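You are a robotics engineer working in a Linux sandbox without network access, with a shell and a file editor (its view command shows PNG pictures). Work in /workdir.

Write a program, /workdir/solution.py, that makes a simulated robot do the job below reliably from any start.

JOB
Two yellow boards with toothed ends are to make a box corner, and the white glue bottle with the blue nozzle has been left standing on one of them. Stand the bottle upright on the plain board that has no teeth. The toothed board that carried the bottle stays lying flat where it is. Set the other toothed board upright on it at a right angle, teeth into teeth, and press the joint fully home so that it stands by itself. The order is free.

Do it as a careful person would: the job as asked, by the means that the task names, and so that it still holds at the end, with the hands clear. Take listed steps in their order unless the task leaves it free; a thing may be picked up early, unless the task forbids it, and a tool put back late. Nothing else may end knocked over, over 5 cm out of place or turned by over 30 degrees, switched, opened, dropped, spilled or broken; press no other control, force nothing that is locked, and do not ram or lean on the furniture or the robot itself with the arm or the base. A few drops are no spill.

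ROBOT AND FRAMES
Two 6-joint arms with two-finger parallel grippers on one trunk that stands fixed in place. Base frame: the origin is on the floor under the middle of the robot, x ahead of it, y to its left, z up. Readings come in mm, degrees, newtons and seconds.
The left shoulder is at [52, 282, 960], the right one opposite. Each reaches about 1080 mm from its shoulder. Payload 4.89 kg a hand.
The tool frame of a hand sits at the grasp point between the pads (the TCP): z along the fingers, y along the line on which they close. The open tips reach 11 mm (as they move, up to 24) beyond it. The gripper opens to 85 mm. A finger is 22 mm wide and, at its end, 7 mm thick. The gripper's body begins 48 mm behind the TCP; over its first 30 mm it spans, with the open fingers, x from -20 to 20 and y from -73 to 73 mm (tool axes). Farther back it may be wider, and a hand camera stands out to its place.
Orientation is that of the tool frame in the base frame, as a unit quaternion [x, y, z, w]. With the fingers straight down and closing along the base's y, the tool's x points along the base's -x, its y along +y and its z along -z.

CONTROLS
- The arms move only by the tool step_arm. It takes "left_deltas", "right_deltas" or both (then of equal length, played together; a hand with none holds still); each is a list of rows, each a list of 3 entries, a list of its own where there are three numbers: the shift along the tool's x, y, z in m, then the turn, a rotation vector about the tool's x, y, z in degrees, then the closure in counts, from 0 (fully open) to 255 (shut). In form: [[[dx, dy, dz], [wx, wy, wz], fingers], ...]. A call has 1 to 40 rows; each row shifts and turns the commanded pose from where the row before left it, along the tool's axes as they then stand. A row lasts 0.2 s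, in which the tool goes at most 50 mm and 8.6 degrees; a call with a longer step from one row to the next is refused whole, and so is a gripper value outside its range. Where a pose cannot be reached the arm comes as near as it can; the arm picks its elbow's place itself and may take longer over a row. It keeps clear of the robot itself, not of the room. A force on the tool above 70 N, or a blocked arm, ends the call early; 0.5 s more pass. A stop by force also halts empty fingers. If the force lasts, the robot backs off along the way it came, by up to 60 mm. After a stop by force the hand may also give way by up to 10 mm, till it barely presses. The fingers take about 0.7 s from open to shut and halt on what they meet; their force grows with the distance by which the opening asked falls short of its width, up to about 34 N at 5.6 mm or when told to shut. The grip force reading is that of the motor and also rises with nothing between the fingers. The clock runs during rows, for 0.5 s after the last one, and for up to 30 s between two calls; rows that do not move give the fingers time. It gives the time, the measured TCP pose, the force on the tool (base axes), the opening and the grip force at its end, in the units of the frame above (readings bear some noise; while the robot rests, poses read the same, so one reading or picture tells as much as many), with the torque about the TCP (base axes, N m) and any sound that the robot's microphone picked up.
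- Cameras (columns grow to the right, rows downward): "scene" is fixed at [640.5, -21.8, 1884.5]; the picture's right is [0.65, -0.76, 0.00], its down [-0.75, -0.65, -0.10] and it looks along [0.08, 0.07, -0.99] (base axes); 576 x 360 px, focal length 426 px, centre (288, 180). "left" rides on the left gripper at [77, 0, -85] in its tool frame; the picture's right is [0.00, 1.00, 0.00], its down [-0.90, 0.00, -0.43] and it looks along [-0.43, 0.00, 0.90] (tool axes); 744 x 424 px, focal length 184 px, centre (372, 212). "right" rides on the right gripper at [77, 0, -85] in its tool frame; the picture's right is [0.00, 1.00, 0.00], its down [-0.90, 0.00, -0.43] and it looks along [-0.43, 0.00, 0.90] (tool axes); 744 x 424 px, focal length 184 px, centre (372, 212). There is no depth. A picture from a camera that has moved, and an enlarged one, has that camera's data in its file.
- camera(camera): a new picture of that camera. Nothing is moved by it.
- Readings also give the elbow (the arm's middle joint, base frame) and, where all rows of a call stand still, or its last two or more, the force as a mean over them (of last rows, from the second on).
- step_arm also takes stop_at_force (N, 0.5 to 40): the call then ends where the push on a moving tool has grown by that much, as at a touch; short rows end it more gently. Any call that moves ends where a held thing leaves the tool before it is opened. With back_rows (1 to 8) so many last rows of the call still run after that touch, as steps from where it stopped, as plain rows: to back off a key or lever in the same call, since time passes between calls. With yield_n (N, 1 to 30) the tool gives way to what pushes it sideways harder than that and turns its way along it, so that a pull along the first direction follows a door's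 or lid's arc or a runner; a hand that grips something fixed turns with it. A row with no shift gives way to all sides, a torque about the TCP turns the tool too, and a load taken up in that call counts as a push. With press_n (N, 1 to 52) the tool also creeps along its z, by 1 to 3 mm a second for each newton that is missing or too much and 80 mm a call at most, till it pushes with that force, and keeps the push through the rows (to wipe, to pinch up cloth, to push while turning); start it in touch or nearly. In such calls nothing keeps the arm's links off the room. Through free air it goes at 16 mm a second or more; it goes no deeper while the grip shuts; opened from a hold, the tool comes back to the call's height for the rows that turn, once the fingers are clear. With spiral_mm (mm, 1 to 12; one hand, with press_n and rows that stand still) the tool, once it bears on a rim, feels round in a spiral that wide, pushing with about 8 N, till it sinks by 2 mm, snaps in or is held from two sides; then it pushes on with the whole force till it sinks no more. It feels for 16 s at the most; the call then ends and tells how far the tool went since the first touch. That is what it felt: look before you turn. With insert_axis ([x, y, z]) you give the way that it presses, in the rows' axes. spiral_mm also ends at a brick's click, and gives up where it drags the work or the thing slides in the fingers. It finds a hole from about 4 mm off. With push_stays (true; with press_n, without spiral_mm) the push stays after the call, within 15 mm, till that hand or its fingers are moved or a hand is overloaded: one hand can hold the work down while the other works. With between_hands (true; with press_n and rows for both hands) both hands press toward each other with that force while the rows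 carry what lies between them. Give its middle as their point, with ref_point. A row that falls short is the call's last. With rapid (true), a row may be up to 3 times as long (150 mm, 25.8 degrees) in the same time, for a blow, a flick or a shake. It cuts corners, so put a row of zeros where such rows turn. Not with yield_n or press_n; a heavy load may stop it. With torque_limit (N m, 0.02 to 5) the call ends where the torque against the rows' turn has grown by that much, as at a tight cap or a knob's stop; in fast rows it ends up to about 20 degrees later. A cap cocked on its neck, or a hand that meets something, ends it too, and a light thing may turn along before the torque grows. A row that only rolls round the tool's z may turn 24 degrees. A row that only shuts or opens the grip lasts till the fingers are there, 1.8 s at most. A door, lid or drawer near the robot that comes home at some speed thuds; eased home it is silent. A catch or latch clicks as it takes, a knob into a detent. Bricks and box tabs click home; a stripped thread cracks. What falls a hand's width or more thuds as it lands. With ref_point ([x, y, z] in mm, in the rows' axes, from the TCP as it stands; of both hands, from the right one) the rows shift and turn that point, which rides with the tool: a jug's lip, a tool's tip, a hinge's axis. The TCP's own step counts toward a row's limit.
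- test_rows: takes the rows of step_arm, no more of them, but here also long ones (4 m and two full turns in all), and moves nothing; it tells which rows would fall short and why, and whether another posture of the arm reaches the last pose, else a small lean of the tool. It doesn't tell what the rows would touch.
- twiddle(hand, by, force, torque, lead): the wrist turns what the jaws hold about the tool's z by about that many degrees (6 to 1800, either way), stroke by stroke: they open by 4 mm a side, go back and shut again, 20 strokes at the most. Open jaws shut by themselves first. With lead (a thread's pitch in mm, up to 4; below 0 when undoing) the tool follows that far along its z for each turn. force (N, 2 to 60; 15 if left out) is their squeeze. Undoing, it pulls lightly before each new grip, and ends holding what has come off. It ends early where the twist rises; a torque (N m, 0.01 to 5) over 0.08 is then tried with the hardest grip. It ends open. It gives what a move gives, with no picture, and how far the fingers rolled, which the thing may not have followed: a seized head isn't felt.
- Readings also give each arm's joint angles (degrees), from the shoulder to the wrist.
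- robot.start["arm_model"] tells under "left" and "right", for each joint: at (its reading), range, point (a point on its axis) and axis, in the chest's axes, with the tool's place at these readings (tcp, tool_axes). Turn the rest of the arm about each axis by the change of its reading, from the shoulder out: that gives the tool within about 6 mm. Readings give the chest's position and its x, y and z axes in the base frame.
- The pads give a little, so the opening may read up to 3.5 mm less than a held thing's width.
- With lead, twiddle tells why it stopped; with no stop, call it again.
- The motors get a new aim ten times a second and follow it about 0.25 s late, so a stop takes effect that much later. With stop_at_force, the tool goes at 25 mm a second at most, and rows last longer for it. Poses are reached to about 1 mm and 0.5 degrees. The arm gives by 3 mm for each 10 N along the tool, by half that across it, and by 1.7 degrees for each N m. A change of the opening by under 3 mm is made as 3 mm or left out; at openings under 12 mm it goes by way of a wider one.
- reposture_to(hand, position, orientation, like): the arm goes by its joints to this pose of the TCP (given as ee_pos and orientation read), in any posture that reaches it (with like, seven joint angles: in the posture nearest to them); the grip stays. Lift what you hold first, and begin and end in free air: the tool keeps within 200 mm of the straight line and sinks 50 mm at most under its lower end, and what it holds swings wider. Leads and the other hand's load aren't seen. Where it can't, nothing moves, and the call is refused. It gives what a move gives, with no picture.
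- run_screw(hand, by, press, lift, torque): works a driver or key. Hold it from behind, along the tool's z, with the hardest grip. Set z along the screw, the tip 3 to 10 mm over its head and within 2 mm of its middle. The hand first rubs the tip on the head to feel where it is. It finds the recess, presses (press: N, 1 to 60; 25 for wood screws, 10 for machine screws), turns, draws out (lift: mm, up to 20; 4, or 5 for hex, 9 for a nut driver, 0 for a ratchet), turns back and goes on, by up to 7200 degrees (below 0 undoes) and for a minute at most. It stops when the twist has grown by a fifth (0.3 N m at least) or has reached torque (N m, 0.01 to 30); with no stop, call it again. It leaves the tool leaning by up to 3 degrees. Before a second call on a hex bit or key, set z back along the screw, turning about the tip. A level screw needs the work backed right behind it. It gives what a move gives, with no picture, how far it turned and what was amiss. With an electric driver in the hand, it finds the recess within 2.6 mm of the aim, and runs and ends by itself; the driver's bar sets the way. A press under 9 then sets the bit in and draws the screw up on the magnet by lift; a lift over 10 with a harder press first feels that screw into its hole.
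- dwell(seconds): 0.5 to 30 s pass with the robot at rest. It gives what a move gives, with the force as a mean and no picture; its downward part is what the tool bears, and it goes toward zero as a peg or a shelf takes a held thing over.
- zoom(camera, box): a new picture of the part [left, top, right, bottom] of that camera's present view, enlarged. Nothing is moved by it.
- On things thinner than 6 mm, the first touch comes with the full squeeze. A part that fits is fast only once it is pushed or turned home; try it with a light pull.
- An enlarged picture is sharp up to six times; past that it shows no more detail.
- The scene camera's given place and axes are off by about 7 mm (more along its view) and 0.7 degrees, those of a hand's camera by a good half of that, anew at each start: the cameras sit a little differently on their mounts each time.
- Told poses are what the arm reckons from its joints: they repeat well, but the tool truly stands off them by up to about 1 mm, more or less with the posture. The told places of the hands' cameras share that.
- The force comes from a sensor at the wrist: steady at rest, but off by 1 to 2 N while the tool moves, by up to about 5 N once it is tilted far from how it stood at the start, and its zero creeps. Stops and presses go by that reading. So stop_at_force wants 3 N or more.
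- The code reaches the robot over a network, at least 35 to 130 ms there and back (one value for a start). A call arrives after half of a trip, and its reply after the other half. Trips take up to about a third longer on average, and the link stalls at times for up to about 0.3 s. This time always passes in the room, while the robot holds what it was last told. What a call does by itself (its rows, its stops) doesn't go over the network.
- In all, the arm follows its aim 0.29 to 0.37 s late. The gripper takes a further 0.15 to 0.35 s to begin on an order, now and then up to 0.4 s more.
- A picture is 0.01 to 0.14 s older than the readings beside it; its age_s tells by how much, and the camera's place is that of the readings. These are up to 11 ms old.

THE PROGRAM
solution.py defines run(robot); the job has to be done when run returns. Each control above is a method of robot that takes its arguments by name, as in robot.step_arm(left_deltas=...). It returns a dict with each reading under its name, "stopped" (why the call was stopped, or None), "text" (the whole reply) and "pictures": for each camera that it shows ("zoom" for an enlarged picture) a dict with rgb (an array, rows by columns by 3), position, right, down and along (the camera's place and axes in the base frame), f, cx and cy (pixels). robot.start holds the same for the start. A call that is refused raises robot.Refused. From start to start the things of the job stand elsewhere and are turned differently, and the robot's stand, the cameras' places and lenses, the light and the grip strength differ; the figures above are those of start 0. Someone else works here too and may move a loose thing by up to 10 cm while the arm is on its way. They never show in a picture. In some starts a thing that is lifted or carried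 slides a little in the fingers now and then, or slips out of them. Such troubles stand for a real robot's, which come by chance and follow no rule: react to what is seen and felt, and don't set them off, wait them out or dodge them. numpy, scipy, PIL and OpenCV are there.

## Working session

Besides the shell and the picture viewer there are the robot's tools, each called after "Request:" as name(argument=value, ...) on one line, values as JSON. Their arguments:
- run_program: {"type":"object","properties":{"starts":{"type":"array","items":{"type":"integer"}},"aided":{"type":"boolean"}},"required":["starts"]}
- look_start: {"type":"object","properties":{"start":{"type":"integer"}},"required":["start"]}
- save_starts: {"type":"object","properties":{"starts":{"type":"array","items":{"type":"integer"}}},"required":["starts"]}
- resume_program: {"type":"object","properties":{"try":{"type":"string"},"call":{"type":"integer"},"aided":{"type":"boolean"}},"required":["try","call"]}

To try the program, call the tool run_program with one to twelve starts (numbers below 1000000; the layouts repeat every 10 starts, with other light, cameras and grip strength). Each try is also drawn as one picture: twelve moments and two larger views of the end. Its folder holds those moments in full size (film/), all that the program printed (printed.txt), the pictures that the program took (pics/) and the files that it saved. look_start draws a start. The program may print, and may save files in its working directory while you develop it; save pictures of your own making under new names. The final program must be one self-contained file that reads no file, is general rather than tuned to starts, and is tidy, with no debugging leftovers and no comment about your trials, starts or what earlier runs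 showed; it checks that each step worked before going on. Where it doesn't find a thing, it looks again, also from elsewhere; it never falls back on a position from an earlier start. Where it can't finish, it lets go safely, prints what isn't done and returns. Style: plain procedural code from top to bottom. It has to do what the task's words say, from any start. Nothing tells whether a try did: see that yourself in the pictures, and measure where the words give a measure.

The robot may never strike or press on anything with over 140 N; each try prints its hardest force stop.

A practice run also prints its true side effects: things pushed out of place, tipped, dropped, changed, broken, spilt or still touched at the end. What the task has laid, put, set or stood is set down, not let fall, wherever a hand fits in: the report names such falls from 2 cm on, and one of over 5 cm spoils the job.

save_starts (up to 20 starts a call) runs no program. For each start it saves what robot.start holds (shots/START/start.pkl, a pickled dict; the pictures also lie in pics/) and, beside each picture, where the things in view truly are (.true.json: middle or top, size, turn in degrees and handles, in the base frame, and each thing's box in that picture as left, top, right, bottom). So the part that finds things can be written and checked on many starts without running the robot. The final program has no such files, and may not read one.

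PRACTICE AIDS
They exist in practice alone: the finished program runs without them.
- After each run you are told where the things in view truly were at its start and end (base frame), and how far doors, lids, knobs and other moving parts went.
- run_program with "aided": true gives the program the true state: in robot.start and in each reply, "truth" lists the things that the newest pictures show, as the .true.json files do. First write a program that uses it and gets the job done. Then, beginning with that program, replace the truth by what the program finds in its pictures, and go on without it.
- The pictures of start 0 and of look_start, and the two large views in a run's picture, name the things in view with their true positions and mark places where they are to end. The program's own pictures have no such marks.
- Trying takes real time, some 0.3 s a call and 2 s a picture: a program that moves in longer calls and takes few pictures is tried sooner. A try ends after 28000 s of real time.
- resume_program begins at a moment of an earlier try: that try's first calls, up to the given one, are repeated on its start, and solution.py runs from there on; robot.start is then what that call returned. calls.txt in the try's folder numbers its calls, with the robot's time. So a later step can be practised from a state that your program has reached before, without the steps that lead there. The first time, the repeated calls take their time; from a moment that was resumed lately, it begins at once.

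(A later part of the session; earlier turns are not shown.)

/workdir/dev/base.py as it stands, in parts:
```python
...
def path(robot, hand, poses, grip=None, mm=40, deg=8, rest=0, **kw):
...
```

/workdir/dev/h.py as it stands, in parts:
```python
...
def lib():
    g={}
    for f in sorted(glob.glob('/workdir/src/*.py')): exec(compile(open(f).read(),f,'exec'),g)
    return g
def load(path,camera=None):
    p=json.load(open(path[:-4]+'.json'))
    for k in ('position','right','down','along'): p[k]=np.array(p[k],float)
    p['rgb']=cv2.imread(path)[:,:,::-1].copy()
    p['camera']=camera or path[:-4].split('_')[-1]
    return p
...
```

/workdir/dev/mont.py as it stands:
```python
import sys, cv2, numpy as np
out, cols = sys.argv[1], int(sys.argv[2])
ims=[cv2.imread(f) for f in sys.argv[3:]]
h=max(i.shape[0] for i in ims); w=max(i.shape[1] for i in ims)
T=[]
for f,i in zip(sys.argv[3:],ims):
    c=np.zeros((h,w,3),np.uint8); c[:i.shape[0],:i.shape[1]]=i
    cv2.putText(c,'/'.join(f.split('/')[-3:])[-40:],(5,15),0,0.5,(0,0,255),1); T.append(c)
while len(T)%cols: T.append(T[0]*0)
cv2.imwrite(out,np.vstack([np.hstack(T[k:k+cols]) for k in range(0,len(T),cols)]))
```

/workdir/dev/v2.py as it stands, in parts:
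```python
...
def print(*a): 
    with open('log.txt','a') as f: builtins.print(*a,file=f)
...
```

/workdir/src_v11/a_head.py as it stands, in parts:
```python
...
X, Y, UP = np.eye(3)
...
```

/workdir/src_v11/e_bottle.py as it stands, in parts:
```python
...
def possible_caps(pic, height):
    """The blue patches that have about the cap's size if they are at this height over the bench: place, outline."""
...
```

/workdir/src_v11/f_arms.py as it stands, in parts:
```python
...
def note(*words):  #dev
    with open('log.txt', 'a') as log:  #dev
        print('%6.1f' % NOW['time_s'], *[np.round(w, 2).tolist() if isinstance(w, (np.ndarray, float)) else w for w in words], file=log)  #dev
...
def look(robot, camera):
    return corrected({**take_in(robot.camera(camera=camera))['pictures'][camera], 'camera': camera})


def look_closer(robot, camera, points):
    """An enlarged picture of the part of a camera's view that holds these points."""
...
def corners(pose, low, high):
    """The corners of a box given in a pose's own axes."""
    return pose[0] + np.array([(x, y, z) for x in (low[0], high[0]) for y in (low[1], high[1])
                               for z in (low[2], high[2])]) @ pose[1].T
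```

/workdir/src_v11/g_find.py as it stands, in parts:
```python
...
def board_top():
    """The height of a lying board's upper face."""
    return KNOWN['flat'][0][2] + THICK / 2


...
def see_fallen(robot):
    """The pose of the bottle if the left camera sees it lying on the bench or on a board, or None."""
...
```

```bash
cd /workdir && cat src/a_head* src/e_bottle* src/g_find* src/h_carry*
```

```text
"""Stand the glue bottle on the plain board and join the two toothed boards into a box corner.

The left hand moves the bottle and then watches the joint; the right hand stands the loose
board up and presses it in. Lengths are in mm and angles in degrees, in the base frame.
A pose is a pair (position, 3 x 3 matrix whose columns are the axes).
"""
from contextlib import suppress

import cv2
import numpy as np
from scipy.optimize import least_squares
from scipy.spatial.transform import Rotation

# The boards. A toothed board's frame sits in the middle of its row of teeth:
# x along the row (a tooth lies at the +x edge), y toward the tips, z across the thickness.
WIDTH, LENGTH, THICK = 165.1, 205.0, 19.05
TEETH, PITCH, DEPTH, PLAY = 13, 12.7, 19.05, 0.06
BACK = DEPTH / 2 - LENGTH

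X, Y, UP = np.eye(3)


# ---------------------------------------------------------------- geometry

def unit(v):
    return np.asarray(v, float) / np.linalg.norm(v)


def turn(degrees):
    """The rotation matrix of a rotation vector."""
    return Rotation.from_rotvec(np.radians(degrees)).as_matrix()


def turn_of(R):
    """The rotation vector of a rotation matrix."""
    return np.degrees(Rotation.from_matrix(R).as_rotvec())


def heading(azimuth):
    return turn(azimuth * UP) @ X


def azimuth_of(v):
    return np.degrees(np.arctan2(v[1], v[0]))


def level(v):
    return np.asarray(v, float) * [1, 1, 0]


def frame(z, x):
    """Axes with the given z, and with x as near to the given one as can be."""
    z = unit(z)
    x = unit(x - z * (x @ z))
    return np.column_stack([x, np.cross(z, x), z])


def lattice(axes, spans, step):
    """Shifts on a regular grid along the given axes, up to the span either way."""
    lines = [step * np.arange(-(span // step), span // step + 1) for span in spans]
    return np.stack([g.ravel() for g in np.meshgrid(*lines)], 1) @ np.array(axes, float)


def swung(pose, axis, angles, pivot=None):
    """A pose turned by each of the angles about an axis, through its own origin or through the pivot."""
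    p, R = pose
    pivot = p if pivot is None else pivot
    return [(pivot + turn(angle * axis) @ (p - pivot), turn(angle * axis) @ R) for angle in angles]


def board_shape(outline, blocks):
    """A board's edges (from a to b) and the solid blocks (low to high) that may hide them."""
    corners = np.array(outline, float)
    following = np.roll(corners, -1, axis=0)
    half = np.full(len(corners), THICK / 2)
    x0, x1, y0, y1 = np.array(blocks, float).T
    z = np.full(len(x0), THICK / 2)
    return {'a': np.vstack([np.c_[corners, half], np.c_[corners, -half], np.c_[corners, half]]),
            'b': np.vstack([np.c_[following, half], np.c_[following, -half], np.c_[corners, -half]]),
            'low': np.c_[x0, y0, -z], 'high': np.c_[x1, y1, z]}


def toothed_shape():
    root, tip, side = -DEPTH / 2, DEPTH / 2, WIDTH / 2
    outline = [(-side, root), (-side, BACK), (side, BACK)]
    blocks = [(-side, side, BACK, root)]
    for k in range(TEETH):
        x1 = side - k * PITCH - PLAY
        x0 = x1 - PITCH / 2 + 2 * PLAY
        outline += [(x1, root), (x1, tip), (x0, tip), (x0, root)]
        blocks.append((x0, x1, root - 1, tip))
    return board_shape(outline, blocks)


def plain_shape():
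    x, y = WIDTH / 2, LENGTH / 2
    return board_shape([(-x, -y), (x, -y), (x, y), (-x, y)], [(-x, x, -y, y)])


TOOTHED, PLAIN = toothed_shape(), plain_shape()


# ---------------------------------------------------------------- seeing the bottle

# Its blue cap and nozzle as rings (height over the foot, radius), its body as ovals (height, two half axes).
BLUE_PARTS = [[(133, 14), (148.3, 14.2), (150.7, 7.2)], [(150.7, 7.2), (174.6, 3.1)]]
BODY = [(3, 32, 20), (95, 33, 21), (112, 27, 19), (130, 13, 13)]
CAP_HEIGHT = 148
INSET = 1.0  # pixels by which a patch's outline lies inside the thing's true edge
CIRCLE = np.array([heading(a) for a in range(0, 360, 10)])


def blue_patches(pic):
    """The outlines of the blue patches of a picture."""
    red, green, blue = np.moveaxis(smooth(pic), 2, 0)
    mask = ((blue - red) / (blue + red + 30) > 0.1) & (green < 0.92 * blue)
    outlines = cv2.findContours(mask.astype(np.uint8), cv2.RETR_EXTERNAL, cv2.CHAIN_APPROX_NONE)[0]
    return [outline[:, 0] + 0.5 for outline in outlines if len(outline) >= 14]


def blue_gaps(pic, outline, foot, axes):
    """How many pixels each point of an outline lies outside the silhouette of the cap and nozzle."""
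    normals = np.vstack([CIRCLE, CIRCLE @ turn(5 * UP)])[:, :2].T
    parts = [project(pic, foot + np.vstack([r * CIRCLE + h * UP for h, r in part]) @ axes.T) for part in BLUE_PARTS]
    return np.minimum(*[(outline @ normals - (rings @ normals).max(0)).max(1) for rings in parts]) + INSET


def cap_by_size(pic, outline):
    """The cap's rough place, from the direction and the width of its outline."""
    width = min(cv2.minAreaRect(outline.astype(np.float32))[1]) + 2 * INSET
    way = ray(pic, outline.mean(0))
    return pic['position'] + way * pic['f'] * 28.4 / width / (way @ pic['along'])


def possible_caps(pic, height):
    """The blue patches that have about the cap's size if they are at this height over the bench: place, outline."""
    for outline in blue_patches(pic):
        way = ray(pic, outline.mean(0))
        reach = (height - pic['position'][2]) / min(way[2], -1e-3)
        cap = pic['position'] + reach * way
        on_bench = SEARCH_X[0] < cap[0] < SEARCH_X[-1] and SEARCH_Y[0] < cap[1] < SEARCH_Y[-1]
        if on_bench and np.linalg.norm(cap_by_size(pic, outline) - cap) < 0.4 * reach:
            yield cap, outline


def fit_blue(views, pose_of, guess, doubt, starts):
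    """The numbers, near a guess, whose pose of the bottle explains views (picture, blue outline); and the misfit.

    The misfit is 1 where the outlines are as far off as can be put up with.
    A part of an outline may stray, since the cap's shaded side hardly looks blue.
    """
    views = [(pic, outline[outline[:, 1] > 2]) for pic, outline in views]

    def misses(numbers):
        gaps = [blue_gaps(pic, outline, *pose_of(numbers)) for pic, outline in views]
        softened = [np.arcsinh(gap) * np.sqrt(min(1, 25 / len(gap))) for gap in gaps]
        return np.concatenate([*softened, (numbers - guess) / doubt])

    best = min((least_squares(misses, start, max_nfev=40) for start in starts), key=lambda fit: fit.cost).x
    foot, axes = pose_of(best)
    pixels = [pic['f'] / np.linalg.norm(foot + CAP_HEIGHT * axes[:, 2] - pic['position']) for pic, _ in views]
    return best, max(np.percentile(np.abs(blue_gaps(pic, outline, foot, axes)), 65) / (1 + 1.5 * scale)
                     for (pic, outline), scale in zip(views, pixels))


def fit_standing(views, foot, doubt):
    """The foot of the upright bottle near a guess, and the misfit."""
    starts = [foot, cap_by_size(*views[-1]) - CAP_HEIGHT * UP]
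    return fit_blue(views, lambda place: (place, np.eye(3)), foot, doubt, starts)


def fit_fallen(view, cap):
    """The pose of the bottle, lying with its cap near a guess, and the misfit."""
    def pose_of(numbers):
        axes = frame(turn(numbers[3] * UP) @ turn(numbers[4] * Y) @ X, UP)
        return numbers[:3] - CAP_HEIGHT * axes[:, 2], axes

    starts = [[*cap, azimuth, 0] for azimuth in range(0, 360, 60)]
    numbers, misfit = fit_blue([view], pose_of, [*cap, 0, 0], [40, 40, 10, np.inf, 6], starts)
    return pose_of(numbers), misfit


def spot_bottle(pic, floor):
    """The foot of the bottle, if the picture shows it upright at about this height; and its view."""
    best = (1, None, None)
    for cap, outline in possible_caps(pic, floor + CAP_HEIGHT):
        foot, misfit = fit_standing([(pic, outline)], cap - CAP_HEIGHT * UP, [50, 50, 1])
        if misfit < best[0]:
            best = (misfit, foot, (pic, outline))
    return best[1:]


def bottle_azimuth(pics, foot):
    """The direction of the bottle's long side, from its body's outline."""
    oval = np.sign(CIRCLE) * np.abs(CIRCLE) ** 0.7
    body = np.vstack([oval * [a, b, 0] + h * UP for h, a, b in BODY])
    azimuths = np.arange(0, 180, 5)
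    scores = np.zeros(len(azimuths))
    for pic in pics:
        field = cv2.GaussianBlur(edge_field(smooth(pic), 0.05), (0, 0), 1.5)
        for k, azimuth in enumerate(azimuths):
            hull = cv2.convexHull(project(pic, foot + body @ turn(azimuth * UP).T).astype(np.float32))[:, 0]
            side = np.roll(hull, -1, axis=0) - hull
            angle, length = 2 * np.arctan2(side[:, 0], -side[:, 1]), np.linalg.norm(side, axis=1)
            found = sample(field, hull + np.linspace(0.1, 0.9, 5)[:, None, None] * side).mean(0)
            scores[k] += np.average(found[:, 0] * np.cos(angle) + found[:, 1] * np.sin(angle), weights=length)
    return float(azimuths[scores.argmax()])


# ---------------------------------------------------------------- finding the things

# Poses from which each hand overlooks the bench: its usual one, then others to look again from.
OUTLOOKS = {
    'left': [(np.array(p, float), leaning(azimuth, tilt, -1)) for p, azimuth, tilt in
             [((600, 220, 1230), 0, 22), ((680, 370, 1200), 0, 12), ((560, 130, 1240), -15, 28)]],
    'right': [(np.array(p, float), leaning(azimuth, tilt, -1)) for p, azimuth, tilt in
              [((620, -250, 1200), 0, 25), ((700, -340, 1200), 0, 15), ((560, -200, 1230), 15, 28)]]}
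WORK_HEIGHTS = (890, 870, 910, 850, 930)


def board_top():
    """The height of a lying board's upper face."""
    return KNOWN['flat'][0][2] + THICK / 2


def middle(pose):
    """A toothed board's pose, moved from its teeth to its middle."""
    return pose[0] + pose[1][:, 1] * (BACK + LENGTH / 2), pose[1]


def inside(pose, point):
    """How far a point lies inside the outline of a lying board with this middle (below 0: outside)."""
    room = [WIDTH / 2, LENGTH / 2] - np.abs((point - pose[0]) @ pose[1])[:2]
    return room.min() if room.max() > 0 else -np.linalg.norm(room)


def look_at_board(robot, camera, poses, margin):
    boxes = [corners(pose, [-WIDTH / 2 - margin, BACK - margin, -THICK], [WIDTH / 2 + margin, DEPTH + margin, THICK])
             for pose in poses]
    return look_closer(robot, camera, np.vstack(boxes))


def sight(robot, hand, name):
    """Measure a lying toothed board again where it was last seen. True if it is there."""
    pic = look_at_board(robot, hand, [KNOWN[name]], 12)
    kept, other = (match_lying(pic, guess) for guess in (KNOWN[name], turned_over(KNOWN[name])))
    pose, share, scatter = other if other[1] > kept[1] + 0.04 else kept
    if share > 0.55 and not learn(name, pic, pose, scatter):
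        note('anew', hand, name)  #dev
        lay_anew(name, pose)
        learn(name, pic, pose, scatter)
    note('sight', hand, name, share, other[1], pose[0], 'est', KNOWN[name][0], azimuth_of(KNOWN[name][1][:, 1]), pose[1][2, 2], 'mount', KNOWN[hand])  #dev
    return share > 0.55


def align_scene_camera(robot, name):
    """Learn how the scene camera sits on its mount, from a board that a hand's camera has measured."""
    pic = look_at_board(robot, 'scene', [KNOWN[name]], 26)
    pose, share, scatter = match_lying(pic, KNOWN[name], 30)
    if share > 0.72:
        learn(name, pic, pose, scatter)
    note('align', name, share, pose[0] - KNOWN[name][0], KNOWN['scene'])  #dev


def search(robot, name, wide, top, is_it):
    """Search a hand camera's picture for the lying toothed board that passes the test. True if it is found."""
    for score, position, azimuth in rows_of_teeth(wide, top):
        guesses = [guess for guess in toothed_guesses(position, azimuth) if is_it(guess)]
        if score < 0.25 or not guesses:
            continue
        pic = look_at_board(robot, wide['camera'], guesses, 15)
        pose, share, scatter = max((match_lying(pic, guess, 20, 4.5) for guess in guesses), key=lambda fit: fit[1])
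        note('search', wide['camera'], name, float(score), position, share, pose[0], azimuth_of(pose[1][:, 1]), pose[1][2, 2])  #dev
        if share > 0.6 and abs(pose[1][2, 2]) > 0.99 and is_it(pose):
            lay_anew(name, pose)
            learn(name, pic, pose, scatter)
            return True
    return False


def find_carrier(robot):
    """Find the toothed board on which the bottle stands; it is the one that stays flat."""
    for outlook in OUTLOOKS['left']:
        move(robot, 'left', outlook)
        wide = look(robot, 'left')
        for top in WORK_HEIGHTS:
            foot, _ = spot_bottle(wide, top)
            note('first spot', foot)  #dev
            if foot is not None and search(robot, 'flat', wide, top, lambda pose: inside(middle(pose), foot) > -45):
                return True
    return False


def find_loose(robot):
    """Find the other toothed board, lying anywhere on the bench."""
    for outlook in OUTLOOKS['right']:
        move(robot, 'right', outlook)
        if 'loose' in KNOWN and sight(robot, 'right', 'loose'):
            return True
        flat = middle(KNOWN['flat'])
        if search(robot, 'loose', look(robot, 'right'), board_top(), lambda pose: inside(flat, pose[0]) < -5):
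            return True
    return False


def match_plain(robot, camera, guess):
    """The plain board's pose near a guess, and the share of its edges that agree."""
    height = (board_top() - THICK / 2) * UP
    guess, reach = (level(guess[0]) + height, guess[1]), np.array([WIDTH / 2 + 25, LENGTH / 2 + 25, THICK])
    pic = look_closer(robot, camera, corners(guess, -reach, reach))
    shifts = lattice([X, Y], [20, 20], 2)
    starts = [slide_board(pic, PLAIN, [pose], shifts, 1.3) for pose in swung(guess, UP, range(-4, 5))]
    fits = [fit_board(pic, PLAIN, start, [8, 8, 5, 0.5, 0.5, 2], (3, 2, 1.5, 1)) for start in starts]
    pose, share, _ = max(fits, key=lambda fit: fit[1])
    note('plain', camera, guess[0], '->', pose[0], azimuth_of(pose[1][:, 1]), share)  #dev
    return (level(pose[0]) + height, frame(UP, pose[1][:, 0])), share


def plain_guesses(robot, cameras, last):
    """Where each camera should look for the plain board: where it was, then at outlines off the toothed boards."""
    if last is not None:
        yield from ((camera, last) for camera in cameras)
    toothed = [middle(KNOWN[name]) for name in ('flat', 'loose') if name in KNOWN]
    for camera in cameras:
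        found = plain_outlines(look(robot, camera), board_top())
        outlines = [(position, turn(azimuth * UP)) for _, position, azimuth in found
                    if all(inside(board, position) < -50 for board in toothed)]
        yield from ((camera, outline) for outline in outlines[:2])


def see_plain(robot, cameras, last):
    """The plain board as the best of these cameras sees it now, or None. last: where it was, if known."""
    best, best_share = None, 0.6
    for camera, guess in plain_guesses(robot, cameras, last):
        pose, share = match_plain(robot, camera, guess)
        if share > best_share:
            best, best_share = pose, share
        if share > 0.75:
            break
    return best


def see_bottle(robot):
    """The foot of the standing bottle and the left camera's view of it, or None twice."""
    floor = board_top() - THICK / 4
    foot, _ = spot_bottle(look(robot, 'left'), floor)
    if foot is None:
        return None, None
    return spot_bottle(look_closer(robot, 'left', corners((foot, np.eye(3)), [-45, -45, -15], [45, 45, 195])), floor)


def see_fallen(robot):
    """The pose of the bottle if the left camera sees it lying on the bench or on a board, or None."""
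    height, fits = board_top() + 8, []
    for rough, _ in possible_caps(look(robot, 'left'), height):
        pic = look_closer(robot, 'left', corners((rough, np.eye(3)), [-45] * 3, [45] * 3))
        fits += [fit_fallen((pic, outline), cap) for cap, outline in possible_caps(pic, height)]
    pose, misfit = min(fits, key=lambda fit: fit[1], default=(None, np.inf))
    note('fallen', *([pose[0], pose[1][:, 2]] if pose else []), sorted(round(float(fit[1]), 2) for fit in fits))  #dev
    return pose if misfit < 0.7 and pose[0][2] < height + 60 else None


def close_views(robot, foot):
    """The left camera's views of blue patches that may be the cap of a bottle with its foot about here."""
    pic, cap = look(robot, 'left'), foot + CAP_HEIGHT * UP
    return [(pic, outline) for outline in blue_patches(pic) if np.linalg.norm(cap_by_size(pic, outline) - cap) < 90]


def see_bottle_near(robot, foot):
    """The standing bottle's foot from a close look at where it should be, or None."""
    fits = [fit_standing([view], foot, [30, 30, 1]) for view in close_views(robot, foot)]
    foot, misfit = min(fits, key=lambda fit: fit[1], default=(None, np.inf))
    note('bottle', foot, float(misfit))  #dev
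    return foot if misfit < 1 else None


# ---------------------------------------------------------------- moving the bottle

LEFT_SHOULDER = np.array([52, 282, 960.0])
GRIP_HEIGHT, GRIP_TILT, SHORT_OF_MIDDLE, CLEARANCE = 55, 70, 6, 12
FALLEN_GRIP = 72


def handy_azimuth(point):
    """Where the left hand best points when it lies low near this point."""
    return azimuth_of(point - LEFT_SHOULDER) - 72


def bottle_grip(foot, azimuth, back=0):
    """The tool's pose around the bottle's body, or so far back from it."""
    R = leaning(azimuth, GRIP_TILT, 1)
    return foot + GRIP_HEIGHT * UP - SHORT_OF_MIDDLE * heading(azimuth) - back * R[:, 2], R


def side_to_take(views, foot):
    """The handiest azimuth from which the fingers close squarely on the bottle."""
    long_side = bottle_azimuth([pic for pic, _ in views], foot)
    return long_side + 90 * round((handy_azimuth(foot) - long_side) / 90)


def set_down(robot, hand, reach=48):
    """If the fingers are shut on something, lower it until it touches down."""
    if NOW['grip'][hand] == SHUT and opening(hand) > 10:
        nudge(robot, hand, -reach * UP, pace=3, stop_at_force=4)


def take_bottle(robot, foot, first):
    """Measure the bottle from a second side, come in on it step by step and grip it. True if it is held."""
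    azimuth = side_to_take([first], foot)
    move(robot, 'left', (foot - 120 * heading(azimuth) + 290 * UP, leaning(azimuth, 30, 1)), grip=OPEN)
    sight(robot, 'left', 'flat')
    foot, second = see_bottle(robot)
    if foot is None:
        return False
    views = [(corrected(pic), outline) for pic, outline in (first, second)]
    foot, misfit = fit_standing(views, foot, [30, 30, 30])
    note('two views', foot, float(misfit))  #dev
    if misfit > 1:
        return False
    azimuth, on_bench = side_to_take(views, foot), foot[2] < board_top() - THICK / 2
    far, R = bottle_grip(foot, azimuth, 170)
    move(robot, 'left', (far + 130 * UP, R), (far + 30 * UP, R))
    sight(robot, 'left', 'flat')
    foot = level(foot) + (board_top() - THICK * on_bench) * UP
    for back, leeway in ((None, 30), (75, 20), (0, 9)):
        if back is not None and not move(robot, 'left', bottle_grip(foot, azimuth, back), pace=20):
            return False
        seen = see_bottle_near(robot, foot)
        if seen is None or np.linalg.norm(seen - foot) > leeway:
            return False
        foot = seen
    fingers(robot, 'left', SHUT)
    return 30 < opening('left') < 75


def swivel(robot, p, azimuth):
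    """Take the left hand, fingers down, to a place and turn its camera to an azimuth the way its wrist allows."""
    outward = azimuth_of(p - LEFT_SHOULDER)
    first, last = (np.clip((a - outward) % 360, 10, 350) for a in (azimuth_of(tool('left')[1][:, 0]), azimuth))
    return move(robot, 'left', *[(p, leaning(outward + a, GRIP_TILT - 90, 1)) for a in np.linspace(first, last, 4)])


def hover_over(robot, fallen, along):
    """Bring the open left hand over the fallen bottle, so far along it from its foot. True if it arrived."""
    foot, axes = fallen
    return swivel(robot, level(foot + along * axes[:, 2]) + (board_top() + 100) * UP, azimuth_of(axes[:, 2]))


def take_fallen(robot, fallen):
    """Grip the fallen bottle from above, turn it handily and tip it upright. True if it is held."""
    fallen = hover_over(robot, fallen, FALLEN_GRIP + 30) and see_fallen(robot)
    if not (fallen and hover_over(robot, fallen, FALLEN_GRIP)):
        return False
    nudge(robot, 'left', -112 * UP, pace=4, stop_at_force=4)
    nudge(robot, 'left', 7 * UP)
    fingers(robot, 'left', SHUT)
    if not 30 < opening('left') < 75:
        return False
    low = level(tool('left')[0]) + (board_top() + 20) * UP
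    azimuth, angles = handy_azimuth(low), np.arange(0, 91, 10)
    heights = BODY[0][1] * np.cos(np.radians(angles)) + FALLEN_GRIP * np.sin(np.radians(angles))
    poses = [(low + height * UP, leaning(azimuth, GRIP_TILT - 90 + angle, 1)) for angle, height in zip(angles, heights)]
    return swivel(robot, poses[0][0], azimuth) and move(robot, 'left', *poses, swing=5)


def see_bottle_held(robot):
    """The foot of the bottle in the left hand and the angle by which it leans between the pads, or None twice."""
    p, R = tool('left')

    def pose_of(numbers):
        axes = turn(numbers[3] * R[:, 1]) @ frame(UP, R[:, 2])
        return p + axes @ numbers[:3], axes

    gripped = np.array([SHORT_OF_MIDDLE, 0, -GRIP_HEIGHT, 0])
    starts = [gripped] + [gripped + [0, 0, -30, lean] for lean in (-30, 0, 20, 40)]
    fits = [fit_blue([view], pose_of, gripped + [1, 0, -10, 0], [7, 5, 20, 25], starts)
            for view in close_views(robot, p - (GRIP_HEIGHT + 20) * UP)]
    numbers, misfit = min(fits, key=lambda fit: fit[1], default=(None, np.inf))
    note('held', numbers, float(misfit))  #dev
    return (pose_of(numbers)[0], numbers[3]) if misfit < 1 else (None, None)


def carry_bottle(robot, plain):
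    """Carry the gripped bottle low and upright to the plain board's middle.

    Once it has slid in the fingers it only goes as far as a board on which it can be taken anew,
    unless it has come down on the bench.
    """
    flat, checked = middle(KNOWN['flat']), False
    for _ in range(40):
        foot, lean = see_bottle_held(robot)
        if foot is None or opening('left') < 12:
            return
        p, R = tool('left')
        azimuth, tilt = azimuth_of(R[:, 2]), np.degrees(np.arccos(-R[2, 2]))
        slid = np.linalg.norm(bottle_grip(foot, azimuth)[0] - p) > 18 or abs(tilt - GRIP_TILT) > 6
        righting = min(-lean, 85 - tilt)
        way, rise = level(plain[0] - foot), board_top() + CLEARANCE - foot[2]
        distance = np.linalg.norm(way)
        if abs(righting) > 10:
            Q = turn(righting * R[:, 1])
            raised = level(p) + (board_top() + CLEARANCE + (Q @ (p - foot))[2]) * UP
            move(robot, 'left', (raised, R), (raised, Q @ R), pace=12, swing=5)
        elif slid and (max(inside(flat, foot), inside(plain, foot)) > 22 or foot[2] < board_top() - 14):
            return
        elif distance < 10:
            seen = None if checked else see_plain(robot, ['right'], plain)
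            if seen is None or np.linalg.norm(seen[0] - plain[0]) < 25:
                return
            plain, checked = seen, True
        elif rise > 4:
            nudge(robot, 'left', rise * UP, pace=12)
        elif slid and inside(flat, foot) > -15:
            nudge(robot, 'left', 40 * unit(level(flat[0] - foot)), pace=12)
        else:
            part = 1 / np.ceil(distance / 35)
            Q = turn(part * np.clip(handy_azimuth(plain[0]) - azimuth, -distance / 4, distance / 4) * UP)
            move(robot, 'left', (foot + part * way + Q @ (p - foot) + rise * UP, Q @ R), pace=12)


def leave_bottle(robot):
    """Set the bottle down, open the left hand and draw it back and up."""
    set_down(robot, 'left', tool('left')[0][2] - board_top() - 20)
    fingers(robot, 'left', OPEN)
    p, R = tool('left')
    if p[2] < board_top() + 250:
        back = p - 110 * R[:, 2]
        move(robot, 'left', (back, R), (level(back) + (board_top() + 330) * UP, R), pace=30)


def move_bottle(robot, plain):
    """See to it that the bottle stands about the plain board's middle. Gives that board's pose, or None."""
    blind = 0
    for _ in range(12):
        move(robot, 'left', OUTLOOKS['left'][blind % 3])
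        plain = see_plain(robot, ['left', 'scene'], plain)
        foot, view = see_bottle(robot)
        note('survey', None if plain is None else plain[0], foot)  #dev
        fallen = see_fallen(robot) if foot is None else None
        if plain is None or (foot is None and fallen is None):
            blind += 1
        elif not fallen and np.linalg.norm(level(foot - plain[0])) < 32:
            return plain
        else:
            if take_fallen(robot, fallen) if fallen else take_bottle(robot, foot, view):
                carry_bottle(robot, plain)
            leave_bottle(robot)
    return None
```

```bash
cd /workdir && cat dev/f8.py && ls runs/049_start1 runs/049_start1/pics | head -80 && cat src/f_arms.py src/j_run.py
```

```text
_count = {}
def _first(name):
    _count[name] = _count.get(name, 0) + 1
    return _count[name]
_carry = carry_bottle
def carry_bottle(robot, plain):
    if _first('carry') == 1:
        rng = np.random.default_rng(int(abs(robot.start['left_ee_pos'][0]) * 10 + abs(robot.start['right_ee_pos'][1]) * 100 + robot.start['pictures']['scene']['position'][0] * 10))
        cap_az, part, roll = rng.uniform(0, 360), rng.uniform(0.25, 0.8), rng.random() < 0.7
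        foot, lean = see_bottle_held(robot)
        spot = level(foot + part * (plain[0] - foot))
        az = azimuth_of(tool('left')[1][:, 2])
        move(robot, 'left', *[(level(foot) + (board_top() + h) * UP, leaning(az, t, 1)) for t, h in ((70, 90), (40, 95), (10, 85), (-20, 75))])
        swivel(robot, spot + (board_top() + 75) * UP, cap_az)
        nudge(robot, 'left', -64 * UP, pace=3, stop_at_force=3)
        fingers(robot, 'left', OPEN)
        if roll:
            nudge(robot, 'left', 28 * UP)
            nudge(robot, 'left', 45 * tool('left')[1][:, 1] * np.sign(tool('left')[1][0, 1]), pace=8)
        nudge(robot, 'left', 90 * UP)
        swivel(robot, tool('left')[0], 180)
        note('FAULT laid down', spot, cap_az, roll)
        return
    return _carry(robot, plain)
def join_boards(robot):
    return True
_run = run
def run(robot):
    _count.clear()
    _run(robot)
runs/049_start1:
calls.txt
film
film.png
log.txt
pics
printed.txt
solution.py

runs/049_start1/pics:
000_left.json
000_left.png
000_right.json
000_right.png
000_scene.json
000_scene.png
003_left.json
003_left.png
004_zoom.json
004_zoom.png
005_zoom.json
005_zoom.png
007_zoom.json
007_zoom.png
009_right.json
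009_right.png
010_zoom.json
010_zoom.png
011_zoom.json
011_zoom.png
014_left.json
014_left.png
015_zoom.json
015_zoom.png
016_left.json
016_left.png
017_zoom.json
017_zoom.png
020_zoom.json
020_zoom.png
021_left.json
021_left.png
022_zoom.json
022_zoom.png
024_zoom.json
024_zoom.png
025_left.json
025_left.png
028_left.json
028_left.png
030_left.json
030_left.png
032_left.json
032_left.png
046_zoom.json
046_zoom.png
047_left.json
047_left.png
048_left.json
048_left.png
049_zoom.json
049_zoom.png
051_zoom.json
051_zoom.png
052_left.json
052_left.png
053_left.json
053_left.png
056_zoom.json
056_zoom.png
057_left.json
057_left.png
058_left.json
058_left.png
059_zoom.json
059_zoom.png
061_zoom.json
061_zoom.png
062_left.json
062_left.png

# ---------------------------------------------------------------- arms and cameras

OPEN, WIDE, AJAR, SHUT = 0, 105, 150, 255
NOW = {}


def note(*words):  #dev
    with open('log.txt', 'a') as log:  #dev
        print('%6.1f' % NOW['time_s'], *[np.round(w, 2).tolist() if isinstance(w, (np.ndarray, float)) else w for w in words], file=log)  #dev
#dev
#dev
def take_in(reply):
    """Keep a reply's readings, and follow by ear whether the joint has snapped home."""
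    NOW.update(reply)
    for line in reply['text'].splitlines():
        if line.startswith('heard:'):
            note(line)  #dev
            for word in line.replace(',', ' ').split():
                NOW['snapped'] = {'snap': True, 'pop': False}.get(word, NOW['snapped'])
    return reply


def begin(robot):
    NOW.clear()
    NOW.update(snapped=False, grip={'left': OPEN, 'right': OPEN}, lens={})
    take_in(robot.start)
    forget_everything()
    for hand in ('left', 'right'):
        pic, (p, R) = robot.start['pictures'][hand], tool(hand)
        NOW['lens'][hand] = {**{key: pic[key] @ R for key in ('right', 'down', 'along')},
                             'position': (pic['position'] - p) @ R}


def tool(hand):
    return np.array(NOW[hand + '_ee_pos'], float), Rotation.from_quat(NOW[hand + '_orientation']).as_matrix()


def opening(hand):
    return NOW[hand + '_gripper_width']


def move(robot, hand, *poses, grip=None, pace=35, swing=7, rest=1, **options):
    """Take the tool through the poses, at most pace mm and swing degrees a row. True if it arrived."""
    if grip is not None:
        NOW['grip'][hand] = grip
    grip = NOW['grip'][hand]
    p, R = tool(hand)
    rows = []
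    for goal, axes in poses:
        twist = turn_of(R.T @ axes)
        count = int(max(1, np.ceil(np.linalg.norm(goal - p) / pace), np.ceil(np.linalg.norm(twist) / swing)))
        for k in range(count):
            shift = (goal - p) @ R @ turn(twist * k / count) / count / 1000
            rows.append([shift.tolist(), (twist / count).tolist(), grip])
        p, R = goal, axes
    rows += [[[0, 0, 0], [0, 0, 0], grip]] * rest
    for first in range(0, len(rows), 40):
        if take_in(robot.step_arm(**{hand + '_deltas': rows[first:first + 40]}, **options))['stopped']:
            break
    reached, axes = tool(hand)
    note('move', hand, reached, 'off', reached - p, turn_of(axes @ R.T), 'F', NOW[hand + '_ft_force'], 'w', opening(hand), (NOW['stopped'] or '')[:110])  #dev
    return not NOW['stopped'] and np.linalg.norm(reached - p) < 6 and np.linalg.norm(turn_of(axes @ R.T)) < 3


def nudge(robot, hand, shift, **options):
    p, R = tool(hand)
    return move(robot, hand, (p + shift, R), **options)


def fingers(robot, hand, grip):
    move(robot, hand, grip=grip)


def carried(pose, before, after):
    """Where a held thing is once the tool has gone from one pose to another."""
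    Q = after[1] @ before[1].T
    return after[0] + Q @ (pose[0] - before[0]), Q @ pose[1]


def leaning(azimuth, tilt, camera_side):
    """Tool axes: fingers tilted from straight down toward an azimuth, the camera ahead (1) or behind (-1)."""
    ahead, tilt = heading(azimuth), np.radians(tilt)
    return frame(np.sin(tilt) * ahead - np.cos(tilt) * UP, camera_side * (np.cos(tilt) * ahead + np.sin(tilt) * UP))


def look(robot, camera):
    return corrected({**take_in(robot.camera(camera=camera))['pictures'][camera], 'camera': camera})


def look_closer(robot, camera, points):
    """An enlarged picture of the part of a camera's view that holds these points."""
    wide = {**robot.start['pictures'][camera], 'camera': camera}
    if camera != 'scene':
        p, R = tool(camera)
        wide.update({key: R @ value for key, value in NOW['lens'][camera].items()})
        wide['position'] += p
    corrected(wide)
    uv, size = project(wide, points), np.array(wide['rgb'].shape[1::-1])
    low = np.clip(uv.min(0) - 3, 0, size - 40)
    high = np.clip(uv.max(0) + 3, low + 40, size)
    reply = take_in(robot.zoom(camera=camera, box=[int(value) for value in (*low, *high)]))
    return corrected({**reply['pictures']['zoom'], 'camera': camera})


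def corners(pose, low, high):
    """The corners of a box given in a pose's own axes."""
    return pose[0] + np.array([(x, y, z) for x in (low[0], high[0]) for y in (low[1], high[1])
                               for z in (low[2], high[2])]) @ pose[1].T



# ---------------------------------------------------------------- the job

def run(robot):
    begin(robot)
    move(robot, 'right', OUTLOOKS['right'][0])
    if not find_carrier(robot):
        print('Not done: the bottle and the board under it were not found, so nothing was moved.')
        return
    plain, joined = None, False
    try:
        sight(robot, 'right', 'flat')
        align_scene_camera(robot, 'flat')
        if find_loose(robot):
            align_scene_camera(robot, 'loose')
        plain = move_bottle(robot, None)
        if plain is not None:
            joined = join_boards(robot)
            move(robot, 'left', watching(*HIGH_WATCH))
            plain = move_bottle(robot, plain)
    except robot.Refused as refusal:
        print('Stopped, because a call was refused:', refusal)
        for leave in (leave_bottle, leave_board):
            with suppress(robot.Refused):
                leave(robot)
    if plain is None:
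        print('Not done: the bottle is not seen standing on the plain board.')
    if not joined:
        print('Not done: the toothed boards are not joined.')
    note('END', plain is not None, joined)  #dev
```

```bash
cd /workdir && python3 dev/mont.py m.png 2 runs/049_start1/pics/047_left.png runs/049_start1/pics/049_zoom.png runs/049_start1/pics/052_left.png runs/049_start1/pics/059_zoom.png runs/049_start9/pics/$(ls runs/049_start9/pics | grep left.png | tail -1) runs/049_start11/pics/$(ls runs/049_start11/pics | grep left.png | tail -1)
```

```text
(no output)
```

View /workdir/m.png

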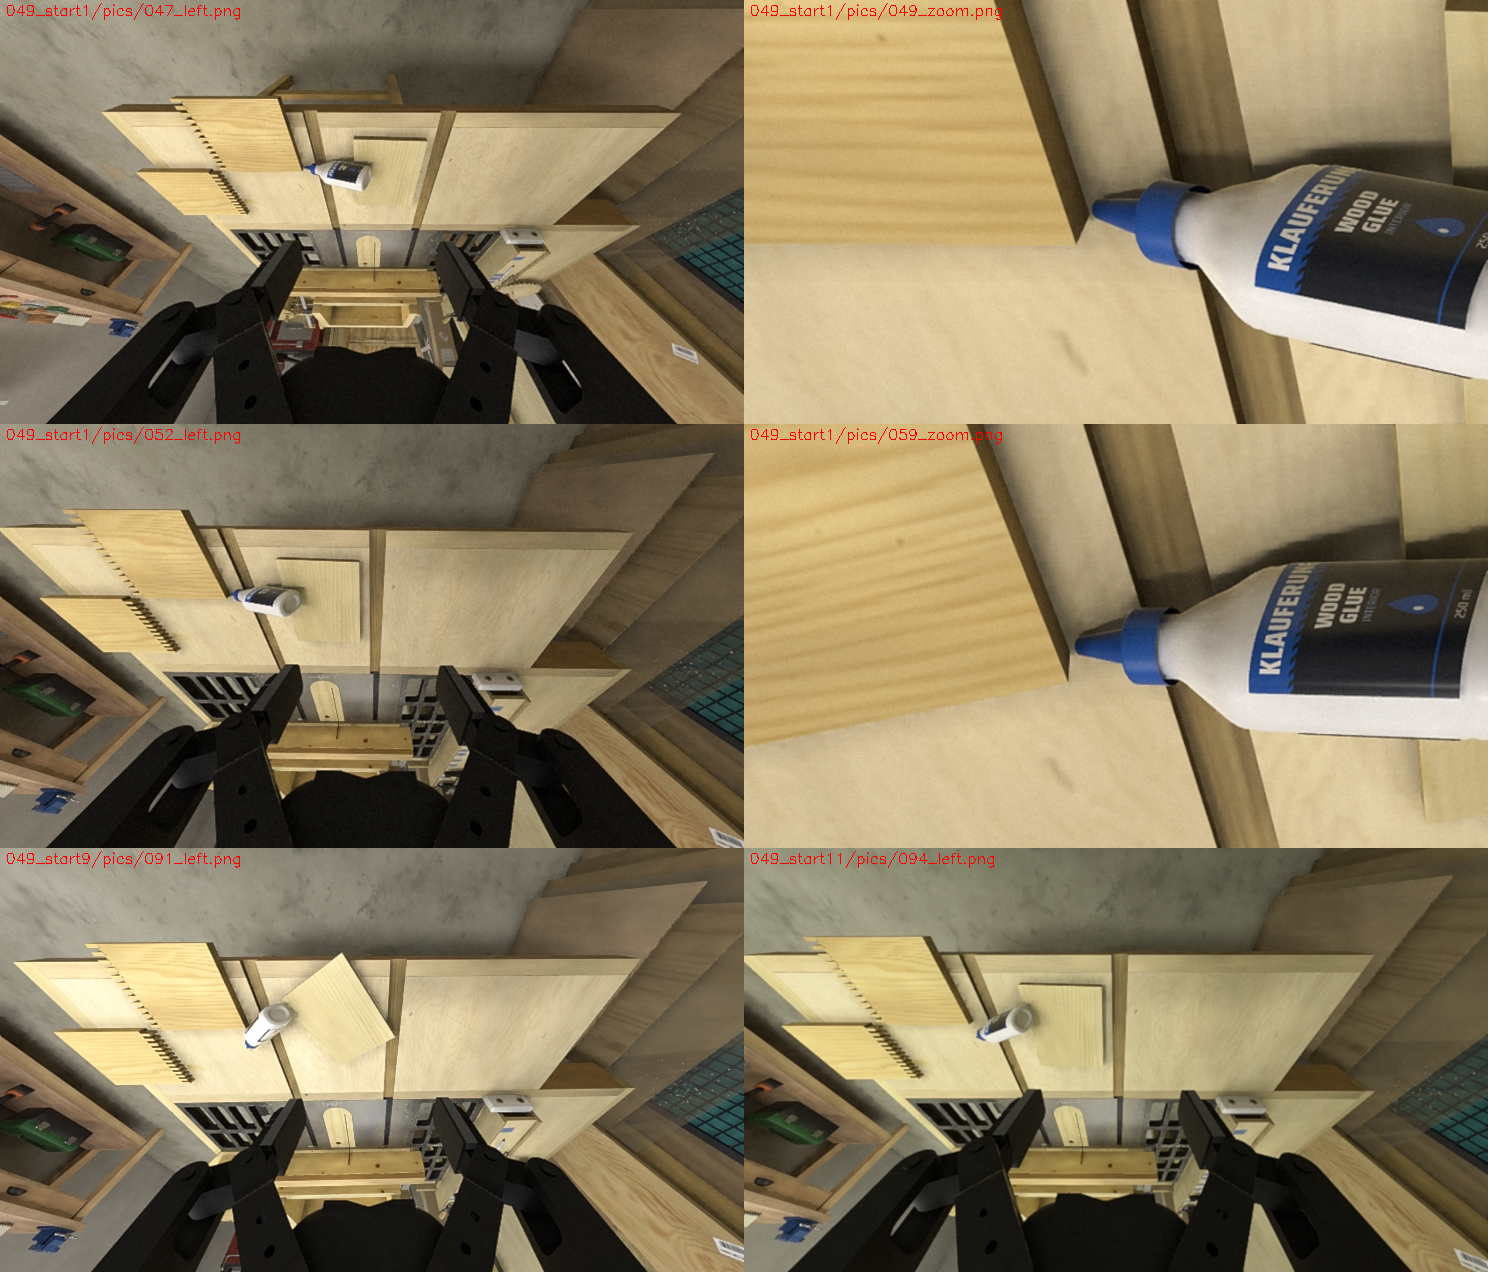

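```bash
cd /workdir && cat dev/t_fallen.py; cat dev/h.py | head -60; cat src/d_learn.py; tail -20 runs/049_start1/calls.txt | cut -c1-160; cat runs/049_start1/printed.txt
```

```text
import sys; sys.path.insert(0,'dev')
from h import *
g=lib(); UP=g['UP']
for d in ['047_start1280','045_start50294','035_start128']:
    for f in sorted(glob.glob('runs/%s/pics/*_left.png'%d))[-3:]:
        pic=load(f); t=time.time()
        for cap,o in g['possible_caps'](pic,897):
            (foot,A),mis=g['fit_fallen']((pic,o),cap)
            print(f[5:],len(o),'mid',foot+87*A[:,2],A[:,2],'%.2f'%mis)
        print('  %.1fs'%(time.time()-t))
import json, cv2, numpy as np, glob, re, time, os, sys
np.set_printoptions(precision=2, suppress=True, linewidth=200)
def lib():
    g={}
    for f in sorted(glob.glob('/workdir/src/*.py')): exec(compile(open(f).read(),f,'exec'),g)
    return g
def load(path,camera=None):
    p=json.load(open(path[:-4]+'.json'))
    for k in ('position','right','down','along'): p[k]=np.array(p[k],float)
    p['rgb']=cv2.imread(path)[:,:,::-1].copy()
    p['camera']=camera or path[:-4].split('_')[-1]
    return p
def truth(start):
    T={}
    for f in glob.glob('/workdir/shots/%d/pics/*.true.json'%(start%10))+glob.glob('/workdir/shots/%d/pics/*.true.json'%(start%10+10)):
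        for t in json.load(open(f))['things']: T[t['name'].replace('yellow pine ','')]=t
    if 'end board' not in T: T['end board']={'centre':list(np.array(T['side board']['centre'])+[168,-223,0]),'yaw':90}
    return T
def draw(g,pic,boards,scale=1):
    im=cv2.resize(pic['rgb'],None,fx=scale,fy=scale,interpolation=cv2.INTER_CUBIC)
    for k,b in enumerate(boards):
        uv=g['seen_edges'](pic,*b,2,boards)[3]
        for u in uv: cv2.circle(im,(int((u[0]*scale-.5)*16),int((u[1]*scale-.5)*16)),10,[(255,0,0),(0,0,255),(0,160,0)][k%3],-1,cv2.LINE_AA,4)
    return im[:,:,::-1]

# ---------------------------------------------------------------- the cameras' mounts and the boards' poses

# One Kalman filter holds, six numbers each, the errors of the cameras on their mounts
# and the poses of both toothed boards. Seeing a board from several sides sorts these apart.
MOUNT_DOUBT = {'left': [4, 4, 7] + [0.45] * 3, 'right': [4, 4, 7] + [0.45] * 3, 'scene': [8, 8, 15] + [0.8] * 3}
SLOT = {name: slice(6 * k, 6 * k + 6) for k, name in enumerate([*MOUNT_DOUBT, 'flat', 'loose'])}
KNOWN = {}


def forget_everything():
    KNOWN.clear()
    KNOWN['covariance'] = np.zeros((6 * len(SLOT), 6 * len(SLOT)))
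    for camera, doubt in MOUNT_DOUBT.items():
        KNOWN[camera] = np.zeros(6)
        KNOWN['covariance'][SLOT[camera], SLOT[camera]] = np.diag(np.square(doubt))


def camera_axes(pic):
    return np.column_stack([pic['right'], pic['down'], pic['along']])


def corrected(pic):
    """Give the picture its camera's place and axes as they are now known."""
    position, axes = pic.setdefault('told', (pic['position'], camera_axes(pic)))
    error = KNOWN[pic['camera']]
    pic['position'] = position + axes @ error[:3]
    pic['right'], pic['down'], pic['along'] = (axes @ turn(error[3:])).T
    return pic


def lay_anew(name, pose):
    """Take a board as lying level somewhere near this pose, whatever was known of it."""
    p, R = pose
    KNOWN[name] = (p, frame(UP * np.sign(R[2, 2]), R[:, 0]))
    covariance = KNOWN['covariance']
    covariance[SLOT[name]] = covariance[:, SLOT[name]] = 0
    covariance[SLOT[name], SLOT[name]] = np.diag(np.square([40, 40, 40, 0.08, 0.08, 10]))


def learn(name, pic, pose, scatter):
    """Work one sighting of a lying board into the filter. False if it is at odds with what is known."""
    axes = camera_axes(pic)
    rate = np.zeros((6, 6 * len(SLOT)))
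    rate[:, SLOT[name]] = np.eye(6)
    lever = np.radians(np.cross(pose[0] - pic['position'], axes.T).T)
    rate[:, SLOT[pic['camera']]] = np.block([[-axes, lever], [np.zeros((3, 3)), -axes]])
    covariance = KNOWN['covariance']
    surprise = np.r_[pose[0] - KNOWN[name][0], turn_of(pose[1] @ KNOWN[name][1].T)]
    expected = rate @ covariance @ rate.T + scatter + np.diag(np.square([0.7] * 3 + [0.15] * 3))
    if surprise @ np.linalg.solve(expected, surprise) > 40:
        return False
    gain = covariance @ rate.T @ np.linalg.inv(expected)
    change = gain @ surprise
    covariance -= gain @ expected @ gain.T
    for key, slot in SLOT.items():
        if key in MOUNT_DOUBT:
            KNOWN[key] = KNOWN[key] + change[slot]
        elif key in KNOWN:
            KNOWN[key] = (KNOWN[key][0] + change[slot][:3], turn(change[slot][3:]) @ KNOWN[key][1])
    return True


def match_lying(pic, guess, span=16, swing=1.5):
    """The fit of a lying toothed board near a guess: pose, share of agreeing edges, covariance."""
    poses = swung(guess, UP, np.arange(-swing, swing + 0.1, 1.5))
    pose = slide_board(pic, TOOTHED, poses, lattice([X, Y], [span, span], 2), 1.3)
    pose = slide_board(pic, TOOTHED, swung(pose, UP, (-0.8, 0, 0.8)), lattice([X, Y, UP], [9, 9, 12], 1.5))
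    fits = [fit_board(pic, TOOTHED, start, [10, 10, 10, 1.5, 1.5, 3], (2.5, 2, 1.5, 1, 0.5)) for start in (guess, pose)]
    return max(fits, key=lambda fit: fit[1])


def turned_over(pose):
    """A toothed board in the same outline with its other face up, teeth and gaps changing places."""
    return pose[0], pose[1] * [-1, 1, -1]


def toothed_guesses(position, azimuth):
    """The four ways a toothed board can lie with its teeth in this row."""
    poses = [(position, frame(UP, way * heading(azimuth))) for way in (1, -1)]
    return poses + [turned_over(pose) for pose in poses]

68 66.2 s camera
69 66.3 s zoom
70 68.5 s step_arm
71 68.6 s zoom
72 68.8 s camera
73 68.9 s camera
74 71.5 s step_arm
75 71.5 s zoom
76 71.8 s camera
77 71.8 s camera
78 71.9 s zoom
79 73.8 s step_arm
80 73.8 s zoom
81 74.1 s camera
82 74.2 s camera
83 74.2 s zoom
84 76.5 s step_arm
85 76.5 s zoom
86 76.8 s camera
87 76.8 s camera
Not done: the bottle is not seen standing on the plain board.
Not done: the toothed boards are not joined.
```

```bash
cd /workdir && cat > dev/t_f2.py <<'E'
import sys; sys.path.insert(0,'dev')
from h import *
g=lib(); UP=g['UP']
for f in ['runs/049_start1/pics/049_zoom.png','runs/049_start1/pics/059_zoom.png']:
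    pic=load(f,'left')
    im=pic['rgb'][:,:,::-1].copy()
    for o in g['blue_patches'](pic): cv2.polylines(im,[o.astype(np.int32)],True,(0,0,255),1)
    for cap,o in g['possible_caps'](pic,897):
        for doubt in ([40,40,10,np.inf,6],[40,40,15,np.inf,15],[40,40,25,np.inf,25]):
            def pose_of(n):
                axes=g['frame'](g['turn'](n[3]*UP)@g['turn'](n[4]*g['Y'])@g['X'],UP)
                return n[:3]-148*axes[:,2],axes
            n,mis=g['fit_blue']([(pic,o)],pose_of,[*cap,0,0],doubt,[[*cap,a,0] for a in range(0,360,60)])
            foot,A=pose_of(n)
            print(f[5:],len(o),'n',n,'mid',foot+87*A[:,2],A[:,2],'%.2f'%mis)
    cv2.imwrite('m%d.png'%('059' in f),im)
E
python3 dev/t_f2.py; python3 dev/mont.py m.png 2 m0.png m1.png
```

```text
049_start1/pics/049_zoom.png 297 n [782.28  58.05 859.08 252.63   0.83] mid [800.49 116.26 859.96] [-0.3  -0.95 -0.01] 0.95
049_start1/pics/049_zoom.png 297 n [786.77  55.62 852.59 246.91  -3.33] mid [810.65 111.64 849.04] [-0.39 -0.92  0.06] 1.27
049_start1/pics/049_zoom.png 297 n [791.71  52.69 845.44 247.58  -2.5 ] mid [814.95 109.02 842.78] [-0.38 -0.92  0.04] 1.23
049_start1/pics/059_zoom.png 280 n [780.44  63.79 866.51 257.18  -1.17] mid [793.98 123.26 865.26] [-0.22 -0.97  0.02] 0.95
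049_start1/pics/059_zoom.png 280 n [786.67  63.68 857.88 252.16   3.85] mid [805.32 121.61 861.97] [-0.31 -0.95 -0.07] 0.82
049_start1/pics/059_zoom.png 280 n [791.64  61.61 851.93 255.83   0.63] mid [806.57 120.75 852.59] [-0.24 -0.97 -0.01] 0.76
```

View /workdir/m.png

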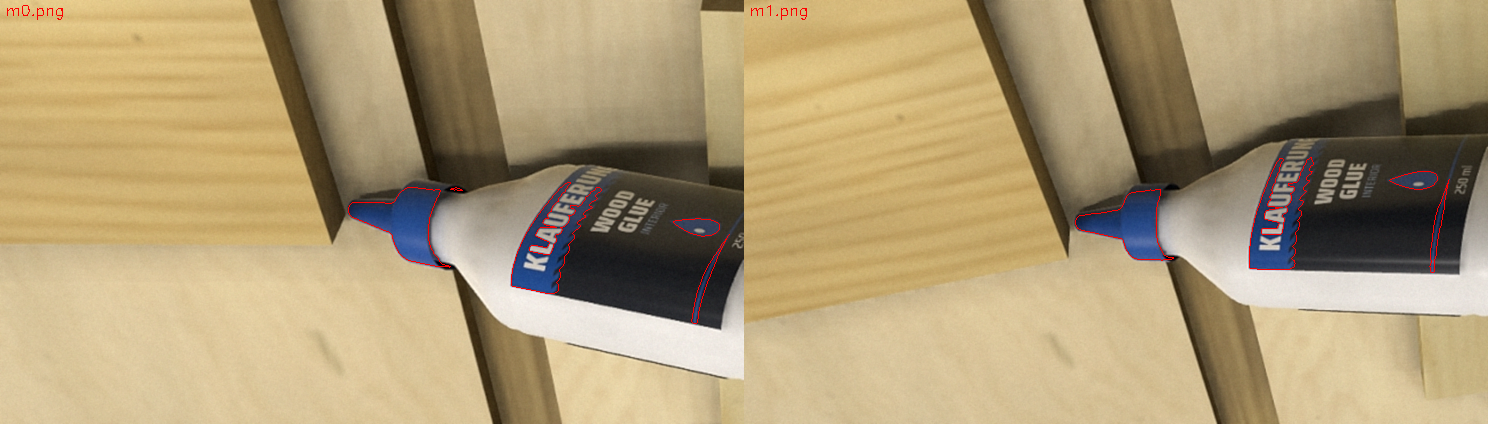

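```bash
cd /workdir && python3 - <<'E'
import re
p='src/g_find.py'; s=open(p).read()
s=s.replace('''def see_fallen(robot):
    """The pose of the bottle if the left camera sees it lying on the bench or on a board, or None."""
    height, fits = board_top() + 8, []
    for rough, _ in possible_caps(look(robot, 'left'), height):
        pic = look_closer(robot, 'left', corners((rough, np.eye(3)), [-45] * 3, [45] * 3))
''','''def see_fallen(robot, camera):
    """The pose of the bottle if this camera sees it lying on the bench or on a board, or None."""
    height, fits = board_top() + 4, []
    for rough, _ in possible_caps(look(robot, camera), height):
        pic = look_closer(robot, camera, corners((rough, np.eye(3)), [-45] * 3, [45] * 3))
''').replace("note('fallen', *(","note('fallen', camera, *(")
open(p,'w').write(s)
p='src/h_carry.py'; s=open(p).read()
s=s.replace("and see_fallen(robot)\n","and see_fallen(robot, 'left')\n")
s=s.replace("fallen = see_fallen(robot) if foot is None else None","fallen = (see_fallen(robot, 'scene') or see_fallen(robot, 'left')) if foot is None else None")
open(p,'w').write(s)
p='src/e_bottle.py'; s=open(p).read()
s=s.replace("[40, 40, 10, np.inf, 6]","[40, 40, 14, np.inf, 9]")
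open(p,'w').write(s)
E
python3 dev/build.py dev/f8.py; python3 dev/t_fallen.py
```

```text
1401 lines
047_start1280/pics/109_left.png 38 mid [873.2  186.16 910.19] [-0.99  0.02 -0.13] 0.34
047_start1280/pics/109_left.png 30 mid [772.28  37.46 876.83] [0.85 0.52 0.08] 0.50
047_start1280/pics/109_left.png 59 mid [865.91 178.08 914.06] [-0.91 -0.41 -0.09] 0.81
  0.5s
047_start1280/pics/113_left.png 24 mid [814.22 135.93 884.81] [-0.01 -0.99  0.1 ] 0.32
  0.1s
047_start1280/pics/116_left.png 28 mid [829.91 130.92 881.48] [-0.25 -0.96  0.12] 0.32
  0.2s
045_start50294/pics/089_left.png 37 mid [688.16 175.58 876.61] [ 0.21 -0.96  0.16] 0.26
  0.1s
045_start50294/pics/092_left.png 40 mid [688.35 172.62 870.64] [ 0.22 -0.95  0.24] 0.32
  0.2s
045_start50294/pics/095_left.png 45 mid [751.08 118.5  907.82] [-0.97 -0.01 -0.24] 0.52
  0.1s
035_start128/pics/083_left.png 42 mid [726.1   87.33 900.77] [-0.43 -0.9   0.07] 0.25
  0.1s
035_start128/pics/086_left.png 50 mid [725.7   84.77 900.54] [-0.41 -0.91  0.04] 0.31
  0.2s
035_start128/pics/089_left.png 56 mid [739.84  46.11 862.51] [-0.61 -0.69  0.39] 0.52
  0.2s
```

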